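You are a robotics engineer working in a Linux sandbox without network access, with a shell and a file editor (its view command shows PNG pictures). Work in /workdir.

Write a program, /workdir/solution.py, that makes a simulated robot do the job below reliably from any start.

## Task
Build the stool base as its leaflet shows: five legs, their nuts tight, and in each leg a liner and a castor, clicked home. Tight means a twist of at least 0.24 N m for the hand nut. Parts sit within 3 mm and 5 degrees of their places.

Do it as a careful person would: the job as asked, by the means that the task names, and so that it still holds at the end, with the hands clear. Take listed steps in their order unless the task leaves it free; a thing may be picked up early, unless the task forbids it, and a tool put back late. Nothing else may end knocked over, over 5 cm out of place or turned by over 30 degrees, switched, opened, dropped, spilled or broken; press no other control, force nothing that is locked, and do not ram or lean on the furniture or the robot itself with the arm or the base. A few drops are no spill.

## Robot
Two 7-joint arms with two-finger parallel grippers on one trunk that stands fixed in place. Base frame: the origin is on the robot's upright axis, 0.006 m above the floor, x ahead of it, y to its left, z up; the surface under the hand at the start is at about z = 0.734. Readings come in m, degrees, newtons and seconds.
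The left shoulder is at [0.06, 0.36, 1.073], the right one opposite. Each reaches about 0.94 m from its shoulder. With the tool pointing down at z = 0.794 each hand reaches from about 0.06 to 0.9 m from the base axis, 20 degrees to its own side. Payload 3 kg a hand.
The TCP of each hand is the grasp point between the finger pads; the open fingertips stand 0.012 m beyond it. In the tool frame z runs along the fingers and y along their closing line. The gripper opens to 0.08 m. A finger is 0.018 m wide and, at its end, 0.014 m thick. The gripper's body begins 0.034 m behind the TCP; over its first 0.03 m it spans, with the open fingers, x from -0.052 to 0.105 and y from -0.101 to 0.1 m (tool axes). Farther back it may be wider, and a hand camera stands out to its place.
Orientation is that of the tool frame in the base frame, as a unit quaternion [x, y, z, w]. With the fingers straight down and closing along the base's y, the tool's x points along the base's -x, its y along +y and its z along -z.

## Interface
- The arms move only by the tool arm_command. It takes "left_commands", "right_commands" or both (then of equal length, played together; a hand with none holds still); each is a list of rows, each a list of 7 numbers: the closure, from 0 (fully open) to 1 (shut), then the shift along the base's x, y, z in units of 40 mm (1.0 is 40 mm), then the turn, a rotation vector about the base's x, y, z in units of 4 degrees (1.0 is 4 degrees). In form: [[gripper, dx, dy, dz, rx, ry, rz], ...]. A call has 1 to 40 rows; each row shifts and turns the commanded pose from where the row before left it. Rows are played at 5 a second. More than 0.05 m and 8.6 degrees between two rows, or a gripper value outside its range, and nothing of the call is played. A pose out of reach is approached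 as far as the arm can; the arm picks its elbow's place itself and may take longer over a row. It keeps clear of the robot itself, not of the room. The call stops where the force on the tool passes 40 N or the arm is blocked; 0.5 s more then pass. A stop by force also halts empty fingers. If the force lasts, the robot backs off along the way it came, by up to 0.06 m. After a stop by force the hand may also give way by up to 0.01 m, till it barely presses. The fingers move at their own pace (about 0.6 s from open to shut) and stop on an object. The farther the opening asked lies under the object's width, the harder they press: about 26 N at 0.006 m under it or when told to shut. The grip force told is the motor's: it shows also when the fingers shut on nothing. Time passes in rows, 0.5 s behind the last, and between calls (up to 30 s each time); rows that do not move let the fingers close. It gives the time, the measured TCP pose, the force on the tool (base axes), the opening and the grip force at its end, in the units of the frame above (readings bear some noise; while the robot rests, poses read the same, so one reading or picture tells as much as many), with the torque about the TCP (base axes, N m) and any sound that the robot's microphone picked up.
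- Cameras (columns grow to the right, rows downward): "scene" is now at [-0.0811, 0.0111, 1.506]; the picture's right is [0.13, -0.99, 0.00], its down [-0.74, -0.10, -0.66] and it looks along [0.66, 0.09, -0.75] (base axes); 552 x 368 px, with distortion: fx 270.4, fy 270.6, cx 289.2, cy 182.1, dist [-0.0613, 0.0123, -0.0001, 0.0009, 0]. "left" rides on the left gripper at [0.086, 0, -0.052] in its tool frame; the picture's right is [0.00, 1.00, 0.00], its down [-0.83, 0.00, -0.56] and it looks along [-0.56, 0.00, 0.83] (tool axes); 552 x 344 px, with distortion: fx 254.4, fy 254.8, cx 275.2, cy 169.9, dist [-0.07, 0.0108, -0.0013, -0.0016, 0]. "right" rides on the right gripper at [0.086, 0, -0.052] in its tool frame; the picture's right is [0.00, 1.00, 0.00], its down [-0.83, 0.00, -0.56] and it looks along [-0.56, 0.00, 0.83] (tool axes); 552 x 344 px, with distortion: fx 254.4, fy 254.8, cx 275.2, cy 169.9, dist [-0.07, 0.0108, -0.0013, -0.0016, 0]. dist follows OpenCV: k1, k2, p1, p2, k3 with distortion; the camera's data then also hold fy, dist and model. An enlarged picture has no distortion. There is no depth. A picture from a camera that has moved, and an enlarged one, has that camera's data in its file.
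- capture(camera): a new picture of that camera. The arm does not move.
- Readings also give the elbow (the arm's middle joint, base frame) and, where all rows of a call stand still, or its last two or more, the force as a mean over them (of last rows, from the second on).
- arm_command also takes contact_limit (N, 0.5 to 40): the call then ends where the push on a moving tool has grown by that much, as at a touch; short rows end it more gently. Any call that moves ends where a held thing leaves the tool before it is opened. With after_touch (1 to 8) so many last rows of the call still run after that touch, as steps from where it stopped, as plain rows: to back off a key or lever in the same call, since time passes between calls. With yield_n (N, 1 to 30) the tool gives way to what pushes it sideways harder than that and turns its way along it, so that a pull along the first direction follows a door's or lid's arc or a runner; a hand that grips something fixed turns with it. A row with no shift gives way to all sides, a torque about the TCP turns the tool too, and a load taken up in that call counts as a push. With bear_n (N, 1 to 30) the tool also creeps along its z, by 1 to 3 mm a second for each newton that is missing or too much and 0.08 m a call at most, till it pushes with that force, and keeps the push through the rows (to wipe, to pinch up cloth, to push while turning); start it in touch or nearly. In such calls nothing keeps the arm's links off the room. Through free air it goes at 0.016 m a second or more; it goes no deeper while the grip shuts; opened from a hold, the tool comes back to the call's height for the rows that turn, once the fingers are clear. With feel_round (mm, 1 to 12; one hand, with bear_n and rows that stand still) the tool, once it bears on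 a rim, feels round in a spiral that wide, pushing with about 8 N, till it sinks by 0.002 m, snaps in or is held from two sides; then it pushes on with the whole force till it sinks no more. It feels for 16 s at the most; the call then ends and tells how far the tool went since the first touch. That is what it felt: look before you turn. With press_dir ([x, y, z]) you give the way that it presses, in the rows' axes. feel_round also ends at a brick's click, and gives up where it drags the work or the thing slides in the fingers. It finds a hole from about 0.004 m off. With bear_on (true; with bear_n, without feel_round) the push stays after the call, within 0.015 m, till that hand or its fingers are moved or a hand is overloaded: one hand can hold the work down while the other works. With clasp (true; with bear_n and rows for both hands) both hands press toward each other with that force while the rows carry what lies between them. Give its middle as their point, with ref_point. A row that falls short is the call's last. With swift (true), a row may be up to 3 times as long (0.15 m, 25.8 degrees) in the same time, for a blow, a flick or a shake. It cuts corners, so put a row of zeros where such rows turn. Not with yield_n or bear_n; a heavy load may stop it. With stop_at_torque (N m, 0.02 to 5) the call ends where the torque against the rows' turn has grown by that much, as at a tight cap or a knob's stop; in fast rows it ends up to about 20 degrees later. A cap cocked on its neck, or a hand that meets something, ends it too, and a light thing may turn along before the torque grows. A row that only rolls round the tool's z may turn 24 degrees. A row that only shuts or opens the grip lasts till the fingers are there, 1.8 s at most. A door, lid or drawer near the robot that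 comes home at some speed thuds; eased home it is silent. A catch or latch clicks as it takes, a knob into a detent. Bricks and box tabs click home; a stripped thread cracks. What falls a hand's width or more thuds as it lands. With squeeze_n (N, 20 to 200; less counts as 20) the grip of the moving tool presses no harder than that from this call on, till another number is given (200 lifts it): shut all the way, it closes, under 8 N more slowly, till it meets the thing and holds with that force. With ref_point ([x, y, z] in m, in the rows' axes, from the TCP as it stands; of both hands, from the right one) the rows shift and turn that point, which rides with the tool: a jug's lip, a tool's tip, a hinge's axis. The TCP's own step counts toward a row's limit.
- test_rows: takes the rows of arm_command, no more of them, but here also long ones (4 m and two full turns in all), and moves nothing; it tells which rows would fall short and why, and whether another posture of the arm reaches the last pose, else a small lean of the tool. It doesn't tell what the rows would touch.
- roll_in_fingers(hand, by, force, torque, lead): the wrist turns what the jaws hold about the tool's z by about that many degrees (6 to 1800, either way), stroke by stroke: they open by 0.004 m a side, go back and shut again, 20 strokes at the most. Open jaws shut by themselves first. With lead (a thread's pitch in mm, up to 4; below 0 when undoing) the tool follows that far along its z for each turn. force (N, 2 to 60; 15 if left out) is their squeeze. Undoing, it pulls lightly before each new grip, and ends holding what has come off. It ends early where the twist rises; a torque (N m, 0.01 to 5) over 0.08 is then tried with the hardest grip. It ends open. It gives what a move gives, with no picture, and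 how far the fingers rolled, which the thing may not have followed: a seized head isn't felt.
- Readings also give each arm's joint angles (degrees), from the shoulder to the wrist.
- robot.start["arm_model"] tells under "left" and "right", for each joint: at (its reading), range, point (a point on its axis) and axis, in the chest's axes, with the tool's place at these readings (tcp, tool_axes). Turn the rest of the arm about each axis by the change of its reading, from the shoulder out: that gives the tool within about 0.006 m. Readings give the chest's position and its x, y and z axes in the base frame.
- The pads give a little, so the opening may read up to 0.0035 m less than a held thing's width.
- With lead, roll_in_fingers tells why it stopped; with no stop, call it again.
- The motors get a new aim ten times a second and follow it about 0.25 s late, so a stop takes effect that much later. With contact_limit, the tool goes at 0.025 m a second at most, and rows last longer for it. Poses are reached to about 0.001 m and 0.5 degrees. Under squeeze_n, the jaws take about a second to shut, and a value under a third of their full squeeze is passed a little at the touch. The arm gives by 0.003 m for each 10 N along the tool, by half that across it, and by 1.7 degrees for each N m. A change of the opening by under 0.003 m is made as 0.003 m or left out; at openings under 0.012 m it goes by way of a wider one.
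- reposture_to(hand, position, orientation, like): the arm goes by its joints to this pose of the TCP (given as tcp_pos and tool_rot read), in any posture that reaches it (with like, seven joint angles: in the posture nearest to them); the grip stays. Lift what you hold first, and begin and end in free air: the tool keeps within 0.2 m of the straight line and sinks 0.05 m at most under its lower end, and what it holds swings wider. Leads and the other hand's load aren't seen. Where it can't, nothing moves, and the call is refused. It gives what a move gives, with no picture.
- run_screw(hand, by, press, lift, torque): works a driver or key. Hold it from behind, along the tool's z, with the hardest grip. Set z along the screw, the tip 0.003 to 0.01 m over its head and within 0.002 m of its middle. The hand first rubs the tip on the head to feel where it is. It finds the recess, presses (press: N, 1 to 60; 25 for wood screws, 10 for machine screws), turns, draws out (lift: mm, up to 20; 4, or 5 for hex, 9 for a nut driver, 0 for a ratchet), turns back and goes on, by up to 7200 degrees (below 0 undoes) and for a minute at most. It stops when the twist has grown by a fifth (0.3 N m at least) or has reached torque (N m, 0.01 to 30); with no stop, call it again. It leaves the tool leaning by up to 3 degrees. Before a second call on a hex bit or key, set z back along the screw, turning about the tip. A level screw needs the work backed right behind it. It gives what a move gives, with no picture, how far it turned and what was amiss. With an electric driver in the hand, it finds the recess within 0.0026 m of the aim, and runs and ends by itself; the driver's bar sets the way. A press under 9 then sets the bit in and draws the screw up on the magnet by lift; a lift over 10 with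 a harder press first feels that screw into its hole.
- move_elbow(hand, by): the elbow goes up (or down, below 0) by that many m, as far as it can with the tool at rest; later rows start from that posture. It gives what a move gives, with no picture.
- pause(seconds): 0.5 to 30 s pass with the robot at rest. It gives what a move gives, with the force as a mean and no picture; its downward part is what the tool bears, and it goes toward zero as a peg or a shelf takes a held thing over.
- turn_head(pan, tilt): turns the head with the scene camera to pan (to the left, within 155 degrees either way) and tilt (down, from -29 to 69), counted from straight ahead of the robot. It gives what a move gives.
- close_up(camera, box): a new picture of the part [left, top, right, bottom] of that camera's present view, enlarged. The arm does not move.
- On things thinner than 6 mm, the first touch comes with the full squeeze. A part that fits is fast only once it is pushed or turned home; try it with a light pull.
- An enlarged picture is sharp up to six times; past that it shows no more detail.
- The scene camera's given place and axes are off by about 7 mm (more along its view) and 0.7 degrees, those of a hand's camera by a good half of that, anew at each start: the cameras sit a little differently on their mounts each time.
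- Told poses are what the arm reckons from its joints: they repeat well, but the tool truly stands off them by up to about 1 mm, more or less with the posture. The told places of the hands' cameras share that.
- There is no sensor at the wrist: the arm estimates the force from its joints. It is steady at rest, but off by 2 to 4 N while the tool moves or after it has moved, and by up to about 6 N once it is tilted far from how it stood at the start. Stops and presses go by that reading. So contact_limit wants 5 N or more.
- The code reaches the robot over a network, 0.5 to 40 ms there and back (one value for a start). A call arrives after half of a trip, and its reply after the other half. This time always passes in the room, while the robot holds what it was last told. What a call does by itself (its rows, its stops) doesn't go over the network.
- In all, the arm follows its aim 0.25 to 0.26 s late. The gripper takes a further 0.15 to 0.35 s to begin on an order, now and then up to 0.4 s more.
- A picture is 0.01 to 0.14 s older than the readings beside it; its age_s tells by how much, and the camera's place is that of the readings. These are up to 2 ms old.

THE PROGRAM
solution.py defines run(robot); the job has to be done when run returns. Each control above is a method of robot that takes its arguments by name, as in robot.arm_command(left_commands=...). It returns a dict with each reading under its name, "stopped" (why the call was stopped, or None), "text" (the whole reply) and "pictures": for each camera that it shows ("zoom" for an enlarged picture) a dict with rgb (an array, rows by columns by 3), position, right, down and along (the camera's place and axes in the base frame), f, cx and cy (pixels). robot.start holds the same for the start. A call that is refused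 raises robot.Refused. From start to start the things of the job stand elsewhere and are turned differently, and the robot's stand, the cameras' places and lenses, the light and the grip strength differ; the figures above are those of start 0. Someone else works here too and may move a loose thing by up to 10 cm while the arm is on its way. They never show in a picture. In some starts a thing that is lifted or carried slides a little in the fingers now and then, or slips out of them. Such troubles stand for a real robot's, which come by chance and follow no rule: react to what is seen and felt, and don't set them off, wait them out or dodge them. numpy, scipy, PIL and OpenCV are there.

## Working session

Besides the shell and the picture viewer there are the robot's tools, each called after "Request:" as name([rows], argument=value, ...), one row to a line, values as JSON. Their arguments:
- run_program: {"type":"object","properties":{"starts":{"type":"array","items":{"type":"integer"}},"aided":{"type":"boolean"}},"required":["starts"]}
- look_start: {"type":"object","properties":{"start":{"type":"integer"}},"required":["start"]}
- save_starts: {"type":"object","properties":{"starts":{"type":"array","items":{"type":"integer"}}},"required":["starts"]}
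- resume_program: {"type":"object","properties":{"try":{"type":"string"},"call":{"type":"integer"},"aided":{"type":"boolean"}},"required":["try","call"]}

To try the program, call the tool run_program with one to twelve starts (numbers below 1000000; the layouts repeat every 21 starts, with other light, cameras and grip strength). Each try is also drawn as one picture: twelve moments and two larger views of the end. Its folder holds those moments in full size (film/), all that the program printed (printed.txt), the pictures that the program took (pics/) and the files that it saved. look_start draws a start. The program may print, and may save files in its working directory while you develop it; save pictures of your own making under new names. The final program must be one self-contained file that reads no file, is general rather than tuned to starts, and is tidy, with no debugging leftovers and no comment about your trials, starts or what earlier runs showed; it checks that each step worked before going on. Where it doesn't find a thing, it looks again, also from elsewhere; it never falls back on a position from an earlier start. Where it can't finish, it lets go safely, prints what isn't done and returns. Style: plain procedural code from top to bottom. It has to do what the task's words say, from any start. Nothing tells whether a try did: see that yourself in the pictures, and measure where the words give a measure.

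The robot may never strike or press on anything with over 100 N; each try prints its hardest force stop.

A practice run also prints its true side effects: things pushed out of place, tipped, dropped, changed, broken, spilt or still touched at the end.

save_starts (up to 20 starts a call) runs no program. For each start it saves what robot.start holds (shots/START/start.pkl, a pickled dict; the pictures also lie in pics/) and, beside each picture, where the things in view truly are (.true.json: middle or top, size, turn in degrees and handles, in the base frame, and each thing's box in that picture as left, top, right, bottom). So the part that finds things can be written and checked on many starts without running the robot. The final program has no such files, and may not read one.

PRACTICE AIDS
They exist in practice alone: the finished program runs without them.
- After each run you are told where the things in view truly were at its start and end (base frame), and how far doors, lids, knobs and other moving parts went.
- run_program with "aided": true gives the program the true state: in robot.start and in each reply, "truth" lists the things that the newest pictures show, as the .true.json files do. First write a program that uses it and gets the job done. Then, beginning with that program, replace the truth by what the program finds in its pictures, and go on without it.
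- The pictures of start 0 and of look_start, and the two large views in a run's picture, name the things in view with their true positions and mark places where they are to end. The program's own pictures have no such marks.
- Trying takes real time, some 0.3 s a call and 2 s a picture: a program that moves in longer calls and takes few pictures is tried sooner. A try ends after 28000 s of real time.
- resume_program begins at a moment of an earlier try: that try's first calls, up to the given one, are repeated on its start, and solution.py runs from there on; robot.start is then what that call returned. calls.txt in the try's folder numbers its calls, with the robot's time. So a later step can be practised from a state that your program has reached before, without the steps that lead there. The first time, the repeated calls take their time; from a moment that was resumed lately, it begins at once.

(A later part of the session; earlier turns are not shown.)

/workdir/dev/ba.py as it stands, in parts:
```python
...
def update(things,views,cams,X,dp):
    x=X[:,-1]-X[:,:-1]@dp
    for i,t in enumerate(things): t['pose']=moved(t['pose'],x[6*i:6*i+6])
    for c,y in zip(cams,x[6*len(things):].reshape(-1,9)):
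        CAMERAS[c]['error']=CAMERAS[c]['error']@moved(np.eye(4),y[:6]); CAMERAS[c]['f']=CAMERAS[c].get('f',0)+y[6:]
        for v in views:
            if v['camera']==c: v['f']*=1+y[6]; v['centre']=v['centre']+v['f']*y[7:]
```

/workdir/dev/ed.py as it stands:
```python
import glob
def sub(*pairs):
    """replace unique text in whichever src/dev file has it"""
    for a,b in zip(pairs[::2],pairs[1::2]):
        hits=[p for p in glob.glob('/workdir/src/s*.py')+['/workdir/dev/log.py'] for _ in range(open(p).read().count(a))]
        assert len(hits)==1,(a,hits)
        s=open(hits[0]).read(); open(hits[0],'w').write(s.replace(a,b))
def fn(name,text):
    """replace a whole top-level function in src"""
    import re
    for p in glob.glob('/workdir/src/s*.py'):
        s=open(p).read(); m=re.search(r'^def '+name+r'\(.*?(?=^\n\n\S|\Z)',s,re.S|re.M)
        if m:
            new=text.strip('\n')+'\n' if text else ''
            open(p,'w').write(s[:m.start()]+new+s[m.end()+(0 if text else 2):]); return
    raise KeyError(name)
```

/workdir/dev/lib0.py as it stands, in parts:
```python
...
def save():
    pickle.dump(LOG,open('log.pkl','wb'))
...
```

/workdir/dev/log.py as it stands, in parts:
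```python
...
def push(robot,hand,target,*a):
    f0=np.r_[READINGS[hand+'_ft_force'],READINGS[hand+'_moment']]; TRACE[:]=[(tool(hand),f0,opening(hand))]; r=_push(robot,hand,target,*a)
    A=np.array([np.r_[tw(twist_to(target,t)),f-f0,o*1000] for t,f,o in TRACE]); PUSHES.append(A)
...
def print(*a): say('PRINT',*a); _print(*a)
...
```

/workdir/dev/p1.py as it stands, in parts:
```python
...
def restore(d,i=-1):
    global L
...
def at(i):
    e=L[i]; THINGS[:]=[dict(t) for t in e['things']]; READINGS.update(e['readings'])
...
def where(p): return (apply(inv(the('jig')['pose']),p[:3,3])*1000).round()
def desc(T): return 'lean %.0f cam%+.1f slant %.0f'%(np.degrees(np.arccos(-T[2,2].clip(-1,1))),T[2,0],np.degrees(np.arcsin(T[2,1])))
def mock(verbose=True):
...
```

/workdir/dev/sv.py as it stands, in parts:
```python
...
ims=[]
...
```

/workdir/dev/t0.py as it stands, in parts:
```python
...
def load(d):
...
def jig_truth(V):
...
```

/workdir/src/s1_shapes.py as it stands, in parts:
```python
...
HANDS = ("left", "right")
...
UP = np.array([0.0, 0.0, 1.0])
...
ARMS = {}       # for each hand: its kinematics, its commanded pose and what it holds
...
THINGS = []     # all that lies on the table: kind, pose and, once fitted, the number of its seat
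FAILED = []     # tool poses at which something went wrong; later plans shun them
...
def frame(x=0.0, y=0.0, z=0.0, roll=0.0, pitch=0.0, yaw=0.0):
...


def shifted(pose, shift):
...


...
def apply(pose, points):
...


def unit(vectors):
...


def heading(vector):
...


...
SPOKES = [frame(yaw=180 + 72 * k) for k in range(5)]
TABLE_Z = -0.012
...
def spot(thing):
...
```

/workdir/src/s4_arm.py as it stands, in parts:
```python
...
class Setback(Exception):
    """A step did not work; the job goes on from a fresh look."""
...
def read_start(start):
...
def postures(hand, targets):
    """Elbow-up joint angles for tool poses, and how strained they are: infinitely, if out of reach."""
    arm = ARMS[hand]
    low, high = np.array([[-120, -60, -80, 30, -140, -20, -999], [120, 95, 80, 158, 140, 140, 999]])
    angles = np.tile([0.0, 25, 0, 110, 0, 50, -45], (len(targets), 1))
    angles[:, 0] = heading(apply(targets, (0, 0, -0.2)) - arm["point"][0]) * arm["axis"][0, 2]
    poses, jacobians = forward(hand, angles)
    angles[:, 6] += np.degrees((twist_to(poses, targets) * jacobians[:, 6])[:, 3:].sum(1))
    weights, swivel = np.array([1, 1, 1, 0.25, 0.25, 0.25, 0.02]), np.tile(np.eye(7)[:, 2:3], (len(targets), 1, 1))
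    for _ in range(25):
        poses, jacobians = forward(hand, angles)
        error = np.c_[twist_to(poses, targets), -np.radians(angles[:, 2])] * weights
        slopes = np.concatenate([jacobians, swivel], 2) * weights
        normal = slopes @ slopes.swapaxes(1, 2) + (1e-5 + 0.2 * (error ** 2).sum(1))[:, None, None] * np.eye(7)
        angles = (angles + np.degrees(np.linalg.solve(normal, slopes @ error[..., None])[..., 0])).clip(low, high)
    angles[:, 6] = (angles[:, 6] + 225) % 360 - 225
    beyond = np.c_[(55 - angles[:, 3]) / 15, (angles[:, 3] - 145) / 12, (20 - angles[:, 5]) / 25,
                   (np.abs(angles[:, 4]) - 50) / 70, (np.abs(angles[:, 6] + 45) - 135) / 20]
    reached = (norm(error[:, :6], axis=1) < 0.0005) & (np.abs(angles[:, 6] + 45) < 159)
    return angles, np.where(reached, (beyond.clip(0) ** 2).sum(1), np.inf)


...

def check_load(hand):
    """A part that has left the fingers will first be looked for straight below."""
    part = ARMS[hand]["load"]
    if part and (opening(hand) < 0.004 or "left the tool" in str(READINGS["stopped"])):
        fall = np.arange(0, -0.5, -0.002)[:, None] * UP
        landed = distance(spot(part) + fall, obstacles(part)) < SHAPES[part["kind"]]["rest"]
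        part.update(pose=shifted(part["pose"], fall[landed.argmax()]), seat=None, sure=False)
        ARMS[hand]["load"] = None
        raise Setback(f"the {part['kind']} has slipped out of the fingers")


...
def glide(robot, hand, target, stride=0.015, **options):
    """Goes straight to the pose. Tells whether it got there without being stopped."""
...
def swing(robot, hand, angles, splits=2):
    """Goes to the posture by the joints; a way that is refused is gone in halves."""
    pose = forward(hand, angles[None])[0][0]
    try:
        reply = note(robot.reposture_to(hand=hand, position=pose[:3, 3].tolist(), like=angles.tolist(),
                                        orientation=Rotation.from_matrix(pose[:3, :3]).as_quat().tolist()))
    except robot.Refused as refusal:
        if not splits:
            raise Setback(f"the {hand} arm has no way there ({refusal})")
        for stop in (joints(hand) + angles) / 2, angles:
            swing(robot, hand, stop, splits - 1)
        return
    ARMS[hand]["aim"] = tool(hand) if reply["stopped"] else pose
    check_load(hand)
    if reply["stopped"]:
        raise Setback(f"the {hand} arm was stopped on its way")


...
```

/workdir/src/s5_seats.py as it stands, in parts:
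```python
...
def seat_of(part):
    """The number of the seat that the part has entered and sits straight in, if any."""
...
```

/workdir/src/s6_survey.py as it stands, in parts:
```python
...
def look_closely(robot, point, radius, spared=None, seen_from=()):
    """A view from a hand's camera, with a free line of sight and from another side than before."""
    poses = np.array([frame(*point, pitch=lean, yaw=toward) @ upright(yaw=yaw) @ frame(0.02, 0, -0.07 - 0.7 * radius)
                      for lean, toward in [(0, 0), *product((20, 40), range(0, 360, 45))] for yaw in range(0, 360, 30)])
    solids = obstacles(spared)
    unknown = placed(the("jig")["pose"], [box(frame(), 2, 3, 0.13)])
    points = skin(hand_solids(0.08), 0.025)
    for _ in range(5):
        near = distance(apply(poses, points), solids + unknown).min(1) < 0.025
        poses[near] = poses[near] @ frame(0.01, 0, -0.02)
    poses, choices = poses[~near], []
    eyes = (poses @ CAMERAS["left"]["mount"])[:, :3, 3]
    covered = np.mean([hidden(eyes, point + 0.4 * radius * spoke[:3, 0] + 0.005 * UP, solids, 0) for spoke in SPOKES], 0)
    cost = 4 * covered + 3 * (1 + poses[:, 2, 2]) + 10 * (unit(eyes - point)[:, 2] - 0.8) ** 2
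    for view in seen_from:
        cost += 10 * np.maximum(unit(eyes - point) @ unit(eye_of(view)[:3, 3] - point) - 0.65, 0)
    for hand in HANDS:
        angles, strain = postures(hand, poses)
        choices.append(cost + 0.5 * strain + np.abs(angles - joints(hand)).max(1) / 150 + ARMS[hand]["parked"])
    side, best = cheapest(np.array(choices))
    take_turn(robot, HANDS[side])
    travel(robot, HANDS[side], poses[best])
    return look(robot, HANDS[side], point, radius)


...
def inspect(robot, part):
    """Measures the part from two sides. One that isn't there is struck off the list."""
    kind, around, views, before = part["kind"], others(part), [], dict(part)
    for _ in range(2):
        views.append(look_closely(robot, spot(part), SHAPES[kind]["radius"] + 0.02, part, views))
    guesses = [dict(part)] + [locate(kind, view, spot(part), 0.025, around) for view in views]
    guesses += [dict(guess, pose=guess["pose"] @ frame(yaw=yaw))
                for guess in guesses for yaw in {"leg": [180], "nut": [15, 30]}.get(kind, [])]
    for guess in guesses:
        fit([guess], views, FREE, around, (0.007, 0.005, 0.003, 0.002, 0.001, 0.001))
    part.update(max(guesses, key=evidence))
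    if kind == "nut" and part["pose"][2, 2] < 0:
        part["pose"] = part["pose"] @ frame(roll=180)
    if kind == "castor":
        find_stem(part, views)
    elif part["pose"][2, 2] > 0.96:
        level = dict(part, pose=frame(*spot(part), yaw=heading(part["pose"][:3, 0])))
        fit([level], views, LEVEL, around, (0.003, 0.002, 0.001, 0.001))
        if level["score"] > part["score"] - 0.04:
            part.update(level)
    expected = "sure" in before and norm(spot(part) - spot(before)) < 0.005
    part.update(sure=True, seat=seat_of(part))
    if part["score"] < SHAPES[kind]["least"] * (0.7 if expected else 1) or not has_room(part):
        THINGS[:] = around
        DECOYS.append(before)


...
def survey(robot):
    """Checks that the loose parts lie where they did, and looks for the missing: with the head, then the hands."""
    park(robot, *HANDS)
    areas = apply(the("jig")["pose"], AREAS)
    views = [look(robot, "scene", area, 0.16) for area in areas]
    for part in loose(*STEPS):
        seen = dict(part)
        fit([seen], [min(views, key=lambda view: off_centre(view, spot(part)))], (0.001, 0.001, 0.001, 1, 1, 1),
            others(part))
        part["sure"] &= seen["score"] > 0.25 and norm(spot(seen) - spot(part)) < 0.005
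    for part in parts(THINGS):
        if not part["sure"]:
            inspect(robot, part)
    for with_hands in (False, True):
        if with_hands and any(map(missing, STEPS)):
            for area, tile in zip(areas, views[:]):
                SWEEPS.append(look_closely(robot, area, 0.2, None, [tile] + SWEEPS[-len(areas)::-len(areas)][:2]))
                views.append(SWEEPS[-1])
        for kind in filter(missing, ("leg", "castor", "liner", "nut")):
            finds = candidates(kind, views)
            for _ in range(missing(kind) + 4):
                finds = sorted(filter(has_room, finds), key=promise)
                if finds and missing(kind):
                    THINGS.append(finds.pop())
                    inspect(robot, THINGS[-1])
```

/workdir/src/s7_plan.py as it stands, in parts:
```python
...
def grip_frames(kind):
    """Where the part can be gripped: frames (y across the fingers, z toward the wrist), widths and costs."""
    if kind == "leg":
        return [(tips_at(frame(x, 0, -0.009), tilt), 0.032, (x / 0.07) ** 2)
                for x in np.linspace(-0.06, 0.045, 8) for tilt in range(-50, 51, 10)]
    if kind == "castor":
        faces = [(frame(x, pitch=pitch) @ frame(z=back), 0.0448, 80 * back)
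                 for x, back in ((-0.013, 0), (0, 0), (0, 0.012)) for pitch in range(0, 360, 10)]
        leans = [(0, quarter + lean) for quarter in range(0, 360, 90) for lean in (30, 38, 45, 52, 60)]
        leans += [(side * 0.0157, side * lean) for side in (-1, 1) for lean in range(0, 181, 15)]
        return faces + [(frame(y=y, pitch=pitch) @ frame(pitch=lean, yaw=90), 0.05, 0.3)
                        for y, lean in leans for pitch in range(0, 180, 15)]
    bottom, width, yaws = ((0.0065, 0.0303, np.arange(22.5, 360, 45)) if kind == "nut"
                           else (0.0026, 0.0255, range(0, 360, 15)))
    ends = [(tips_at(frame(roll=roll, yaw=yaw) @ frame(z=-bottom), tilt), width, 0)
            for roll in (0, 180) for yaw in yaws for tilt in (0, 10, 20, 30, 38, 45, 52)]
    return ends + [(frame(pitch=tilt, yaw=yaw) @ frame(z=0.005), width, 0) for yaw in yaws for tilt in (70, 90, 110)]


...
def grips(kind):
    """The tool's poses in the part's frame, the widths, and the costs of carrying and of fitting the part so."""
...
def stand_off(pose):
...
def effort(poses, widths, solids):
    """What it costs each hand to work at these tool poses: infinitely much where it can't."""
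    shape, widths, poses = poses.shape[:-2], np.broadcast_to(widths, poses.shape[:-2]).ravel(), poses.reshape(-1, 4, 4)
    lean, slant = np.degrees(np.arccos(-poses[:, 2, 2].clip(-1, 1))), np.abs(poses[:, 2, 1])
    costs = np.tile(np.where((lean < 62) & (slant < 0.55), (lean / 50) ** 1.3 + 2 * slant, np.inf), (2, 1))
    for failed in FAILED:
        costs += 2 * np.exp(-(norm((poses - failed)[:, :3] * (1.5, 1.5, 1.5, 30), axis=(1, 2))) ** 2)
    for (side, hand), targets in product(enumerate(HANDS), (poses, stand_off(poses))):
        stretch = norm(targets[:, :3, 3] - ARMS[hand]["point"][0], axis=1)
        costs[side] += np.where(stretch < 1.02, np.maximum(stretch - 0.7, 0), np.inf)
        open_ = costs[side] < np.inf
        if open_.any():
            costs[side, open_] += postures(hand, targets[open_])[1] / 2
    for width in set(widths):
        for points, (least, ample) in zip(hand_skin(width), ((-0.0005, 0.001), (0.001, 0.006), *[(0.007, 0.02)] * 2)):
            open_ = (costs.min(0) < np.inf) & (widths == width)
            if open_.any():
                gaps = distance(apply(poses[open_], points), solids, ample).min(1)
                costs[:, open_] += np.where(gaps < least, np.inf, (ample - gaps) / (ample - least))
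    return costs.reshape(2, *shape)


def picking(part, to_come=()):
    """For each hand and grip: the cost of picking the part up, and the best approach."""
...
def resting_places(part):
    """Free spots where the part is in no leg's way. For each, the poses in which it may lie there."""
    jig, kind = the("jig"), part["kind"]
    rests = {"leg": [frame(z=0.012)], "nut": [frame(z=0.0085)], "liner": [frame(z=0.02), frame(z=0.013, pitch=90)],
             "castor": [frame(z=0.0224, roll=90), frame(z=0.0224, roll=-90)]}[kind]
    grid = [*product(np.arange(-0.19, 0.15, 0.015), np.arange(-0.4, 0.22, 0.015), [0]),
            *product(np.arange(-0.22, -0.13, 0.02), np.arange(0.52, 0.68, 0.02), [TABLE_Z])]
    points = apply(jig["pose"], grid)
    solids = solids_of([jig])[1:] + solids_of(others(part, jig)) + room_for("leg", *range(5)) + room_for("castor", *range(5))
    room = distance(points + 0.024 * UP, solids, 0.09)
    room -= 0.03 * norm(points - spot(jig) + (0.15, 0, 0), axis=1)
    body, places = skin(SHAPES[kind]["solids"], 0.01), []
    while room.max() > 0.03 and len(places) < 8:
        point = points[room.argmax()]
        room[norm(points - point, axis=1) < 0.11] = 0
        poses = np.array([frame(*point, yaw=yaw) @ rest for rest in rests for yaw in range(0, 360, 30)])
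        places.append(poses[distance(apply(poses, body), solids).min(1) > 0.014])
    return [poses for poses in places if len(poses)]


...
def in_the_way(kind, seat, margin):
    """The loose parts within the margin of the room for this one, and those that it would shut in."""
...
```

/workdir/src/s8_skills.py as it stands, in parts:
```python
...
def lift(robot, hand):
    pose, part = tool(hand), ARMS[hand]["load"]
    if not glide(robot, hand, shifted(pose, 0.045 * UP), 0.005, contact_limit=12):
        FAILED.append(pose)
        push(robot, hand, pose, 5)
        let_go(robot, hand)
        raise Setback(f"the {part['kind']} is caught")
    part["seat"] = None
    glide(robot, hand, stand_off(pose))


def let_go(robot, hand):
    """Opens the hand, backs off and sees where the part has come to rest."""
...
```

```bash
cd /workdir/dev; python3 sv.py 021_start79 237 238r 239r 244r 245r 246r 247r 256r 257r; cat > r5.py <<'E'
exec(open('p1.py').read())
restore('../runs/021_start79')
for i in range(236,300):
    e=L[i]; T=[t for t in e['truth'] or [] if t['name']=='new castor' and t['centre'][1]>.5]
    if T: print(i,e['call'],e['readings']['t'],e['camera'],[(where(frame(*t['centre'])).tolist(),t['tilt']) for t in T])
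E
python3 r5.py; ./o 021_start79 "TEXT|STOP" 120 | tail -8
```

```text
236 1465 1883.2 left [([-139.0, 646.0, 12.0], 90), ([-228.0, 557.0, 27.0], 171)]
237 1468 1890.0 left [([-139.0, 646.0, 12.0], 90), ([-228.0, 557.0, 27.0], 171)]
238 1476 1902.0 scene [([-399.0, 748.0, -727.0], 85), ([-228.0, 557.0, 27.0], 171)]
239 1477 1902.0 scene [([-399.0, 748.0, -727.0], 85), ([-228.0, 557.0, 27.0], 171)]
240 1478 1902.0 scene [([-399.0, 748.0, -727.0], 85), ([-228.0, 557.0, 27.0], 171)]
241 1479 1902.0 scene [([-399.0, 748.0, -727.0], 85), ([-228.0, 557.0, 27.0], 171)]
242 1480 1902.0 scene [([-399.0, 748.0, -727.0], 85), ([-228.0, 557.0, 27.0], 171)]
243 1481 1902.0 scene [([-399.0, 748.0, -727.0], 85), ([-228.0, 557.0, 27.0], 171)]
244 1483 1904.7 left [([-399.0, 748.0, -727.0], 85), ([-228.0, 557.0, 27.0], 171)]
245 1485 1907.5 left [([-399.0, 748.0, -727.0], 85), ([-228.0, 557.0, 27.0], 171)]
246 1487 1918.8 left [([-399.0, 748.0, -727.0], 85), ([-228.0, 557.0, 27.0], 171)]
247 1489 1921.2 left [([-399.0, 748.0, -727.0], 85), ([-228.0, 557.0, 27.0], 171)]
248 1492 1930.2 right [([-399.0, 748.0, -727.0], 85), ([-228.0, 557.0, 27.0], 171)]
249 1494 1934.2 right [([-399.0, 748.0, -727.0], 85), ([-228.0, 557.0, 27.0], 171)]
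250 1497 1943.2 left [([-399.0, 748.0, -727.0], 85), ([-228.0, 557.0, 27.0], 171)]
251 1499 1947.0 left [([-399.0, 748.0, -727.0], 85), ([-228.0, 557.0, 27.0], 171)]
252 1501 1950.8 left [([-399.0, 748.0, -727.0], 85), ([-228.0, 557.0, 27.0], 171)]
253 1503 1954.7 left [([-399.0, 748.0, -727.0], 85), ([-228.0, 557.0, 27.0], 171)]
254 1506 1961.1 left [([-399.0, 748.0, -727.0], 85), ([-228.0, 557.0, 27.0], 171)]
255 1509 1968.6 right [([-399.0, 748.0, -727.0], 85), ([-228.0, 557.0, 27.0], 171)]
256 1512 1975.7 left [([-399.0, 748.0, -727.0], 85), ([-228.0, 557.0, 27.0], 171)]
257 1514 1977.7 left [([-399.0, 748.0, -727.0], 85), ([-228.0, 557.0, 27.0], 171)]
258 1516 1979.5 left [([-399.0, 748.0, -727.0], 85), ([-228.0, 557.0, 27.0], 171)]
259 1518 1981.4 left [([-399.0, 748.0, -727.0], 85), ([-228.0, 557.0, 27.0], 171)]
260 1520 1983.3 left [([-399.0, 748.0, -727.0], 85), ([-228.0, 557.0, 27.0], 171)]
261 1522 1985.4 left [([-399.0, 748.0, -727.0], 85), ([-228.0, 557.0, 27.0], 171)]
262 1525 2012.7 left [([-399.0, 748.0, -727.0], 85), ([-228.0, 557.0, 27.0], 171)]
263 1534 2028.3 left [([-399.0, 748.0, -727.0], 85), ([-228.0, 557.0, 27.0], 171)]
264 1535 2028.3 left [([-399.0, 748.0, -727.0], 85), ([-228.0, 557.0, 27.0], 171)]
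265 1538 2033.3 left [([-399.0, 748.0, -727.0], 85), ([-228.0, 557.0, 27.0], 171)]
266 1539 2033.3 left [([-399.0, 748.0, -727.0], 85), ([-228.0, 557.0, 27.0], 171)]
267 1562 2054.3 left [([-399.0, 748.0, -727.0], 85), ([-228.0, 557.0, 27.0], 171)]
268 1566 2066.6 left [([-399.0, 748.0, -727.0], 85), ([-228.0, 557.0, 27.0], 171)]
269 1575 2079.8 left [([-399.0, 748.0, -727.0], 85), ([-228.0, 557.0, 27.0], 171)]
270 1578 2085.9 left [([-399.0, 748.0, -727.0], 85), ([-228.0, 557.0, 27.0], 171)]
271 1590 2096.9 left [([-399.0, 748.0, -727.0], 85), ([-228.0, 557.0, 27.0], 171)]
272 1592 2098.2 left [([-399.0, 748.0, -727.0], 85), ([-228.0, 557.0, 27.0], 171)]
273 1594 2100.5 left [([-399.0, 748.0, -727.0], 85), ([-228.0, 557.0, 27.0], 171)]
274 1597 2107.7 left [([-399.0, 748.0, -727.0], 85), ([-228.0, 557.0, 27.0], 171)]
275 1610 2124.8 left [([-399.0, 748.0, -727.0], 85), ([-228.0, 557.0, 27.0], 171)]
276 1611 2124.8 left [([-399.0, 748.0, -727.0], 85), ([-228.0, 557.0, 27.0], 171)]
277 1614 2129.9 left [([-399.0, 748.0, -727.0], 85), ([-228.0, 557.0, 27.0], 171)]
278 1615 2129.9 left [([-399.0, 748.0, -727.0], 85), ([-228.0, 557.0, 27.0], 171)]
279 1638 2148.9 left [([-399.0, 748.0, -727.0], 85), ([-228.0, 557.0, 27.0], 171)]
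280 1642 2157.9 left [([-399.0, 748.0, -727.0], 85), ([-228.0, 557.0, 27.0], 171)]
281 1655 2175.3 left [([-399.0, 748.0, -727.0], 85)]
282 1658 2180.4 left [([-399.0, 748.0, -727.0], 85)]
283 1668 2189.8 left [([-399.0, 748.0, -727.0], 85)]
284 1670 2192.0 left [([-399.0, 748.0, -727.0], 85)]
285 1672 2195.0 left [([-399.0, 748.0, -727.0], 85)]
286 1676 2205.7 right [([-399.0, 748.0, -727.0], 85)]
287 1684 2220.2 right [([-399.0, 748.0, -727.0], 85)]
288 1685 2220.2 right [([-399.0, 748.0, -727.0], 85)]
289 1688 2225.5 right [([-399.0, 748.0, -727.0], 85)]
290 1689 2225.5 right [([-399.0, 748.0, -727.0], 85)]
291 1707 2241.2 right [([-399.0, 748.0, -727.0], 85)]
292 1709 2245.5 scene [([-399.0, 748.0, -727.0], 85)]
293 1710 2245.5 scene [([-399.0, 748.0, -727.0], 85)]
294 1711 2245.5 scene [([-399.0, 748.0, -727.0], 85)]
295 1712 2245.5 scene [([-399.0, 748.0, -727.0], 85)]
296 1713 2245.5 scene [([-399.0, 748.0, -727.0], 85)]
297 1714 2245.5 scene [([-399.0, 748.0, -727.0], 85)]
298 1716 2255.8 left [([-399.0, 748.0, -727.0], 85)]
299 1718 2258.9 left [([-399.0, 748.0, -727.0], 85)]
#223 STOP arm_command stopped in row 3 (left hand): the held thing left the tool; the commanded pose is now the measured
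#223 TEXT heard: thud
#1460 TEXT heard: snap
#1474 STOP arm_command stopped in row 3 (left hand): the held thing left the tool; the commanded pose is now the measure
#1475 TEXT heard: thud
#1557 TEXT heard: snap
#1633 TEXT heard: snap
#1702 TEXT heard: snap
```

View /tmp/a.png

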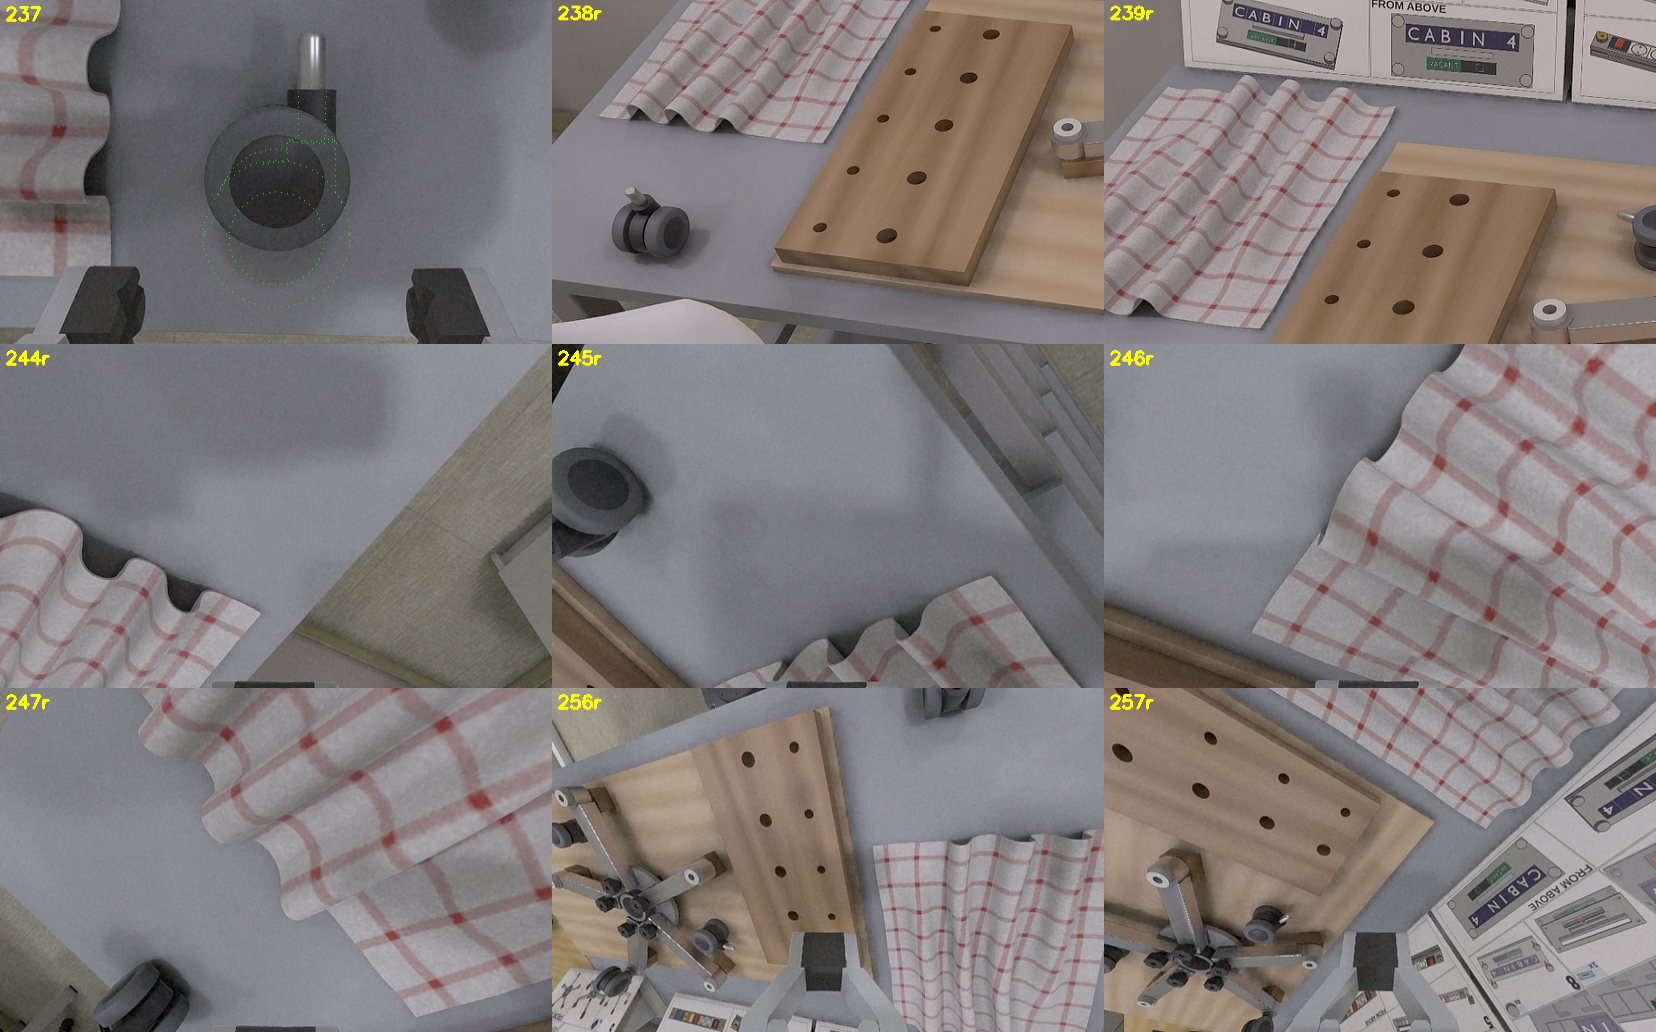

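```bash
cd /workdir/dev; cat > r3.py <<'E'
exec(open('p1.py').read())
restore('../runs/021_start78'); at(105)
p=in_the_way('leg',0,.008)[0]; P=picking(p)[0]; G=grips('castor')
for g in np.flatnonzero(P.min(0)<np.inf): print(g,P[:,g],(G[0][g][:3,3]*1000).round(),G[1][g],desc(p['pose']@G[0][g]))
print([(where(x[0]),len(x)) for x in resting_places(p)], len(G[0]))
E
python3 r3.py; python3 sv.py 021_start78 102 
```

```text
52 [1.39  inf] [0. 0. 0.] 0.0448 lean 4 cam+0.1 slant -0
53 [2.27 1.42] [0. 0. 0.] 0.0448 lean 4 cam-0.1 slant 0
54 [1.26  inf] [0. 0. 0.] 0.0448 lean 14 cam+0.2 slant -0
55 [ inf 1.29] [0. 0. 0.] 0.0448 lean 14 cam-0.2 slant 0
56 [1.1  1.74] [0. 0. 0.] 0.0448 lean 24 cam+0.4 slant -0
57 [ inf 1.19] [0. 0. 0.] 0.0448 lean 24 cam-0.4 slant 0
58 [1.58  inf] [0. 0. 0.] 0.0448 lean 34 cam+0.6 slant -0
104 [3.59  inf] [12.  0.  2.] 0.0448 lean 6 cam-0.1 slant -0
105 [3.59 3.62] [12.  0.  2.] 0.0448 lean 6 cam+0.1 slant 0
106 [1.64 6.44] [12.  0.  0.] 0.0448 lean 4 cam+0.1 slant -0
107 [2.5  1.66] [12.  0.  0.] 0.0448 lean 4 cam-0.1 slant 0
108 [1.44 5.83] [12.  0. -2.] 0.0448 lean 14 cam+0.2 slant -0
109 [ inf 1.46] [12.  0. -2.] 0.0448 lean 14 cam-0.2 slant 0
110 [1.57 2.26] [11.  0. -4.] 0.0448 lean 24 cam+0.4 slant -0
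111 [ inf 1.65] [11.  0. -4.] 0.0448 lean 24 cam-0.4 slant 0
112 [1.78  inf] [10.  0. -6.] 0.0448 lean 34 cam+0.6 slant -0
368 [4.01 4.06] [ 0. 16.  0.] 0.05 lean 26 cam+0.0 slant -26
369 [4.59 4.38] [ 0. 16.  0.] 0.05 lean 26 cam-0.0 slant 26
370 [1.01 1.06] [ 0. 16.  0.] 0.05 lean 11 cam+0.0 slant -11
371 [1.59 1.38] [ 0. 16.  0.] 0.05 lean 11 cam-0.0 slant 11
382 [3.65 3.7 ] [ 0. 16.  0.] 0.05 lean 18 cam+0.3 slant -11
394 [4.77 4.82] [ 0. 16.  0.] 0.05 lean 32 cam+0.5 slant -11
[(array([-160., -115.,   22.]), 24), (array([-190., -235.,   22.]), 24), (array([-100., -310.,   22.]), 24), (array([  20., -340.,   22.]), 24), (array([-190., -385.,   22.]), 24), (array([ 50., 170.,  22.]), 24), (array([ 125., -385.,   22.]), 24), (array([-200.,  680.,   10.]), 24)] 524
```

View /tmp/a.png

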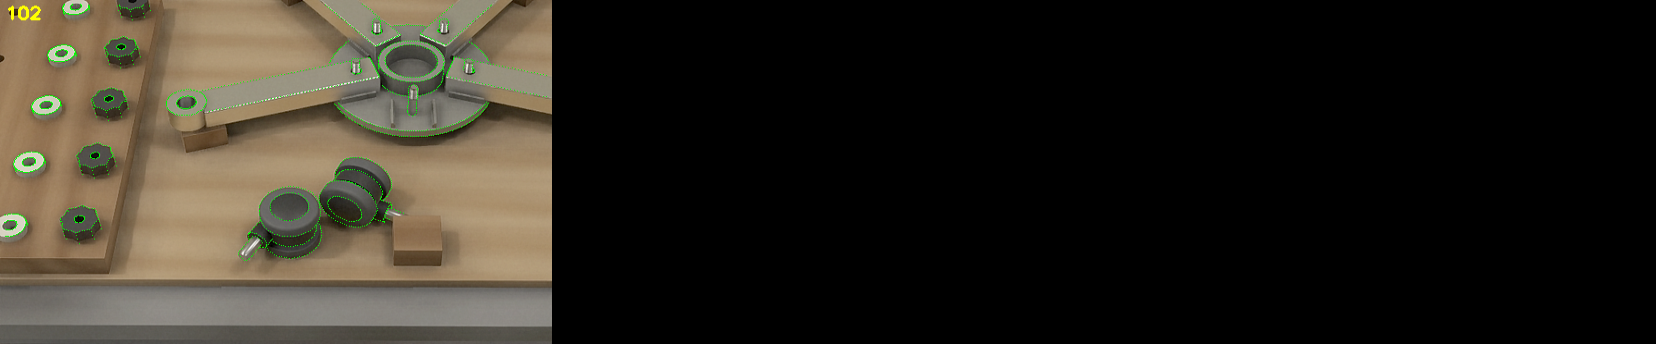

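```bash
cd /workdir/dev; cat > e1.py <<'E'
from ed import *
sub('''    beyond = np.c_[(55 - angles[:, 3]) / 15, (angles[:, 3] - 145) / 12, (20 - angles[:, 5]) / 25,
                   (np.abs(angles[:, 4]) - 50) / 70, (np.abs(angles[:, 6] + 45) - 135) / 20]
    reached = (norm(error[:, :6], axis=1) < 0.0005) & (np.abs(angles[:, 6] + 45) < 159)
''','''    apart = norm((apply(targets, (0, 0, -0.2)) - arm["point"][0] * (1, -1, 1))[:, :2], axis=1)
    beyond = np.c_[(55 - angles[:, 3]) / 15, (angles[:, 3] - 145) / 12, (20 - angles[:, 5]) / 25,
                   (np.abs(angles[:, 4]) - 50) / 70, (np.abs(angles[:, 6] + 45) - 135) / 20, (0.48 - apart) / 0.06]
    reached = (norm(error[:, :6], axis=1) < 0.0005) & (np.abs(angles[:, 6] + 45) < 159) & (apart > 0.36)
''',
'''    """Elbow-up joint angles for tool poses, and how strained they are: infinitely, if out of reach."""''',
'''    """Elbow-up joint angles for tool poses, and their strain: infinite out of reach or by the other shoulder."""''',
'''        if not splits:
            raise Setback(f"the {hand} arm has no way there ({refusal})")''','''        if not splits:
            FAILED.append(pose)
            raise Setback(f"the {hand} arm has no way there ({refusal})")''',
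'''    for failed in FAILED:
        costs += 2 * np.exp(-(norm((poses - failed)[:, :3] * (1.5, 1.5, 1.5, 30), axis=(1, 2))) ** 2)
''','''    costs += misgivings(poses)
''',
'''def check_load(hand):''','''def misgivings(poses):
    """A cost for tool poses like those at which something went wrong."""
    return sum(2 * np.exp(-norm((poses - failed)[:, :3] * (1.5, 1.5, 1.5, 30), axis=(1, 2)) ** 2) for failed in FAILED)


def check_load(hand):''',
'''10 * (unit(eyes - point)[:, 2] - 0.8) ** 2
''','''10 * (unit(eyes - point)[:, 2] - 0.8) ** 2 + misgivings(poses)
''',
'''    expected = "sure" in before and norm(spot(part) - spot(before)) < 0.005
    part.update(sure=True, seat=seat_of(part))''','''    expected = not before.get("new") and norm(spot(part) - spot(before)) < 0.005
    part.update(sure=True, new=False, seat=seat_of(part))''',
'''THINGS.append(finds.pop())''','''THINGS.append(dict(finds.pop(), sure=False, new=True))''',
'''    if not glide(robot, hand, shifted(pose, 0.045 * UP), 0.005, contact_limit=12):
        FAILED.append(pose)
        push(robot, hand, pose, 5)
        let_go(robot, hand)
        raise Setback(f"the {part['kind']} is caught")
    part["seat"] = None
    glide(robot, hand, stand_off(pose))
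''','''    if not glide(robot, hand, shifted(pose, 0.06 * UP), 0.005, contact_limit=12):
        FAILED.append(pose)
        push(robot, hand, pose, 5)
        let_go(robot, hand)
        raise Setback(f"the {part['kind']} is caught")
    part["seat"] = None
''',
'''        leans = [(0, quarter + lean) for quarter in range(0, 360, 90) for lean in (30, 38, 45, 52, 60)]
        leans += [(side * 0.0157, side * lean) for side in (-1, 1) for lean in range(0, 181, 15)]
        return faces + [(frame(y=y, pitch=pitch) @ frame(pitch=lean, yaw=90), 0.05, 0.3)
                        for y, lean in leans for pitch in range(0, 180, 15)]
''','''        leans = [(0, quarter + lean, 0) for quarter in range(0, 360, 90) for lean in (30, 38, 45, 52, 60)]
        leans += [(side * 0.0157, side * lean, 0) for side in (-1, 1) for lean in range(0, 181, 15)]
        leans += [(side * 0.0157, side * lean, 0.007) for side in (-1, 1) for lean in (45, 135)]
        return faces + [(frame(y=y, pitch=pitch) @ frame(pitch=lean, yaw=90) @ frame(z=back), 0.05, 0.3 + 400 * back)
                        for y, lean, back in leans for pitch in range(0, 180, 15)]
''',
'''"castor": [frame(z=0.0224, roll=90), frame(z=0.0224, roll=-90)]}[kind]''','''"castor": [frame(z=0.0224, roll=90), frame(z=0.0224, roll=-90), frame(z=0.025, pitch=-85)]}[kind]''',
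'''np.arange(0.52, 0.68, 0.02), [TABLE_Z])]''','''np.arange(0.52, 0.63, 0.02), [TABLE_Z])]''')
E
python3 e1.py; cat > m2.py <<'E'
import sys; A=sys.argv[1:]; sys.argv=['x']
exec(open('p1.py').read())
LAY=pickle.load(open('layouts.pkl','rb'))
def setup(a):
    s,*d=a.split(','); restore(LAY[int(s)]['run']); THINGS[:]=[dict(t,seat=None) for t in LAY[int(s)]['things']]; FAILED.clear()
    if d:
        for t in THINGS: t['pose']=shifted(t['pose'],(float(d[0]),float(d[1]),0))
if __name__=='__main__':
  for a in A:
    setup(a); t=time.time(); o=mock(False); print(a,' '.join(x for x in o if x[:2] not in('nu','li') or int(x.split(':')[1])>3),'%.0fs'%(time.time()-t),flush=True)
E
python3 m2.py 78 & python3 m2.py 80; wait
```

```text
78 leL2:2 leL3:3 caL-:4 leR4:1 leR1:2 caR-:4 leR0:2 caR2:4 caL3:4 caL4:6 caL-:6 caR1:3 caL-:7 caR0:3 95s
80 leL2:2 leR-:3 leL3:1 leL4:4 leR1:2 leR0:2 caL0:5 caR2:2 caL-:16 caL3:5 caL4:5 caL-:6 caR1:3 caL-:7 caR0:3 102s
```

```bash
cd /workdir/dev; cat > r6.py <<'E'
exec(open('p1.py').read())
import json
for s in (2,2207,1010,2102,17,2117,2138,5,2126,13,1000,1,1009,0):
    T=json.load(open('../shots/%d/pics/000_scene.true.json'%s)); T=T if isinstance(T,list) else T.get('things',T)
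    J=jig_truth([dict(truth=T)]); st=pickle.load(open('../shots/%d/start.pkl'%s,'rb')); ARMS.clear(); read_start(st)
    print(s,J[:3,3],'yaw %.1f'%heading(J[:3,0]),[[round(float(min(norm(apply(J@frame(yaw=y)@SPOKES[k],(.215,0,.06))-ARMS[h]['point'][0]) for h in HANDS)),3) for k in (2,3)] for y in (0,-5,5,-10,10)])
E
python3 r6.py; python3 -c "
from PIL import Image
im=Image.open('/workdir/shots/2/pics/000_scene.png'); im.resize((1104,736)).save('/tmp/b.png')"; python3 sv.py 021_start78 1r 8r 9r 10r 12r 15r
```

```text
2 [0.75 0.15 0.75] yaw -0.2 [[0.959, 0.902], [0.954, 0.914], [0.963, 0.89], [0.943, 0.924], [0.966, 0.877]]
2207 [0.75 0.15 0.75] yaw -0.2 [[0.959, 0.902], [0.953, 0.914], [0.963, 0.89], [0.943, 0.924], [0.965, 0.877]]
1010 [0.75 0.15 0.75] yaw -0.2 [[0.959, 0.903], [0.954, 0.914], [0.963, 0.89], [0.943, 0.925], [0.966, 0.877]]
2102 [0.75 0.15 0.75] yaw -0.2 [[0.959, 0.903], [0.954, 0.914], [0.963, 0.891], [0.944, 0.925], [0.966, 0.877]]
17 [0.73 0.07 0.76] yaw -4.5 [[0.919, 0.907], [0.903, 0.919], [0.934, 0.895], [0.886, 0.93], [0.948, 0.881]]
2117 [0.73 0.07 0.75] yaw -4.5 [[0.923, 0.912], [0.907, 0.923], [0.938, 0.899], [0.891, 0.934], [0.953, 0.885]]
2138 [0.73 0.07 0.74] yaw -4.5 [[0.924, 0.912], [0.908, 0.924], [0.939, 0.9], [0.892, 0.935], [0.953, 0.886]]
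5 [0.73 0.03 0.76] yaw -5.3 [[0.907, 0.919], [0.891, 0.931], [0.922, 0.906], [0.875, 0.942], [0.936, 0.892]]
2126 [0.73 0.03 0.74] yaw -5.3 [[0.912, 0.924], [0.896, 0.936], [0.927, 0.911], [0.88, 0.947], [0.941, 0.897]]
13 [0.72 0.12 0.75] yaw -3.0 [[0.937, 0.891], [0.92, 0.902], [0.951, 0.879], [0.904, 0.913], [0.954, 0.866]]
1000 [0.72 0.12 0.75] yaw -3.0 [[0.936, 0.891], [0.92, 0.902], [0.95, 0.878], [0.903, 0.912], [0.953, 0.865]]
1 [ 0.7  -0.    0.76] yaw -3.0 [[0.878, 0.897], [0.863, 0.911], [0.892, 0.883], [0.848, 0.923], [0.906, 0.868]]
1009 [ 0.7  -0.    0.74] yaw -3.0 [[0.883, 0.902], [0.868, 0.916], [0.897, 0.888], [0.853, 0.928], [0.911, 0.873]]
0 [0.67 0.1  0.75] yaw -4.5 [[0.881, 0.853], [0.865, 0.865], [0.897, 0.841], [0.848, 0.875], [0.912, 0.828]]
```

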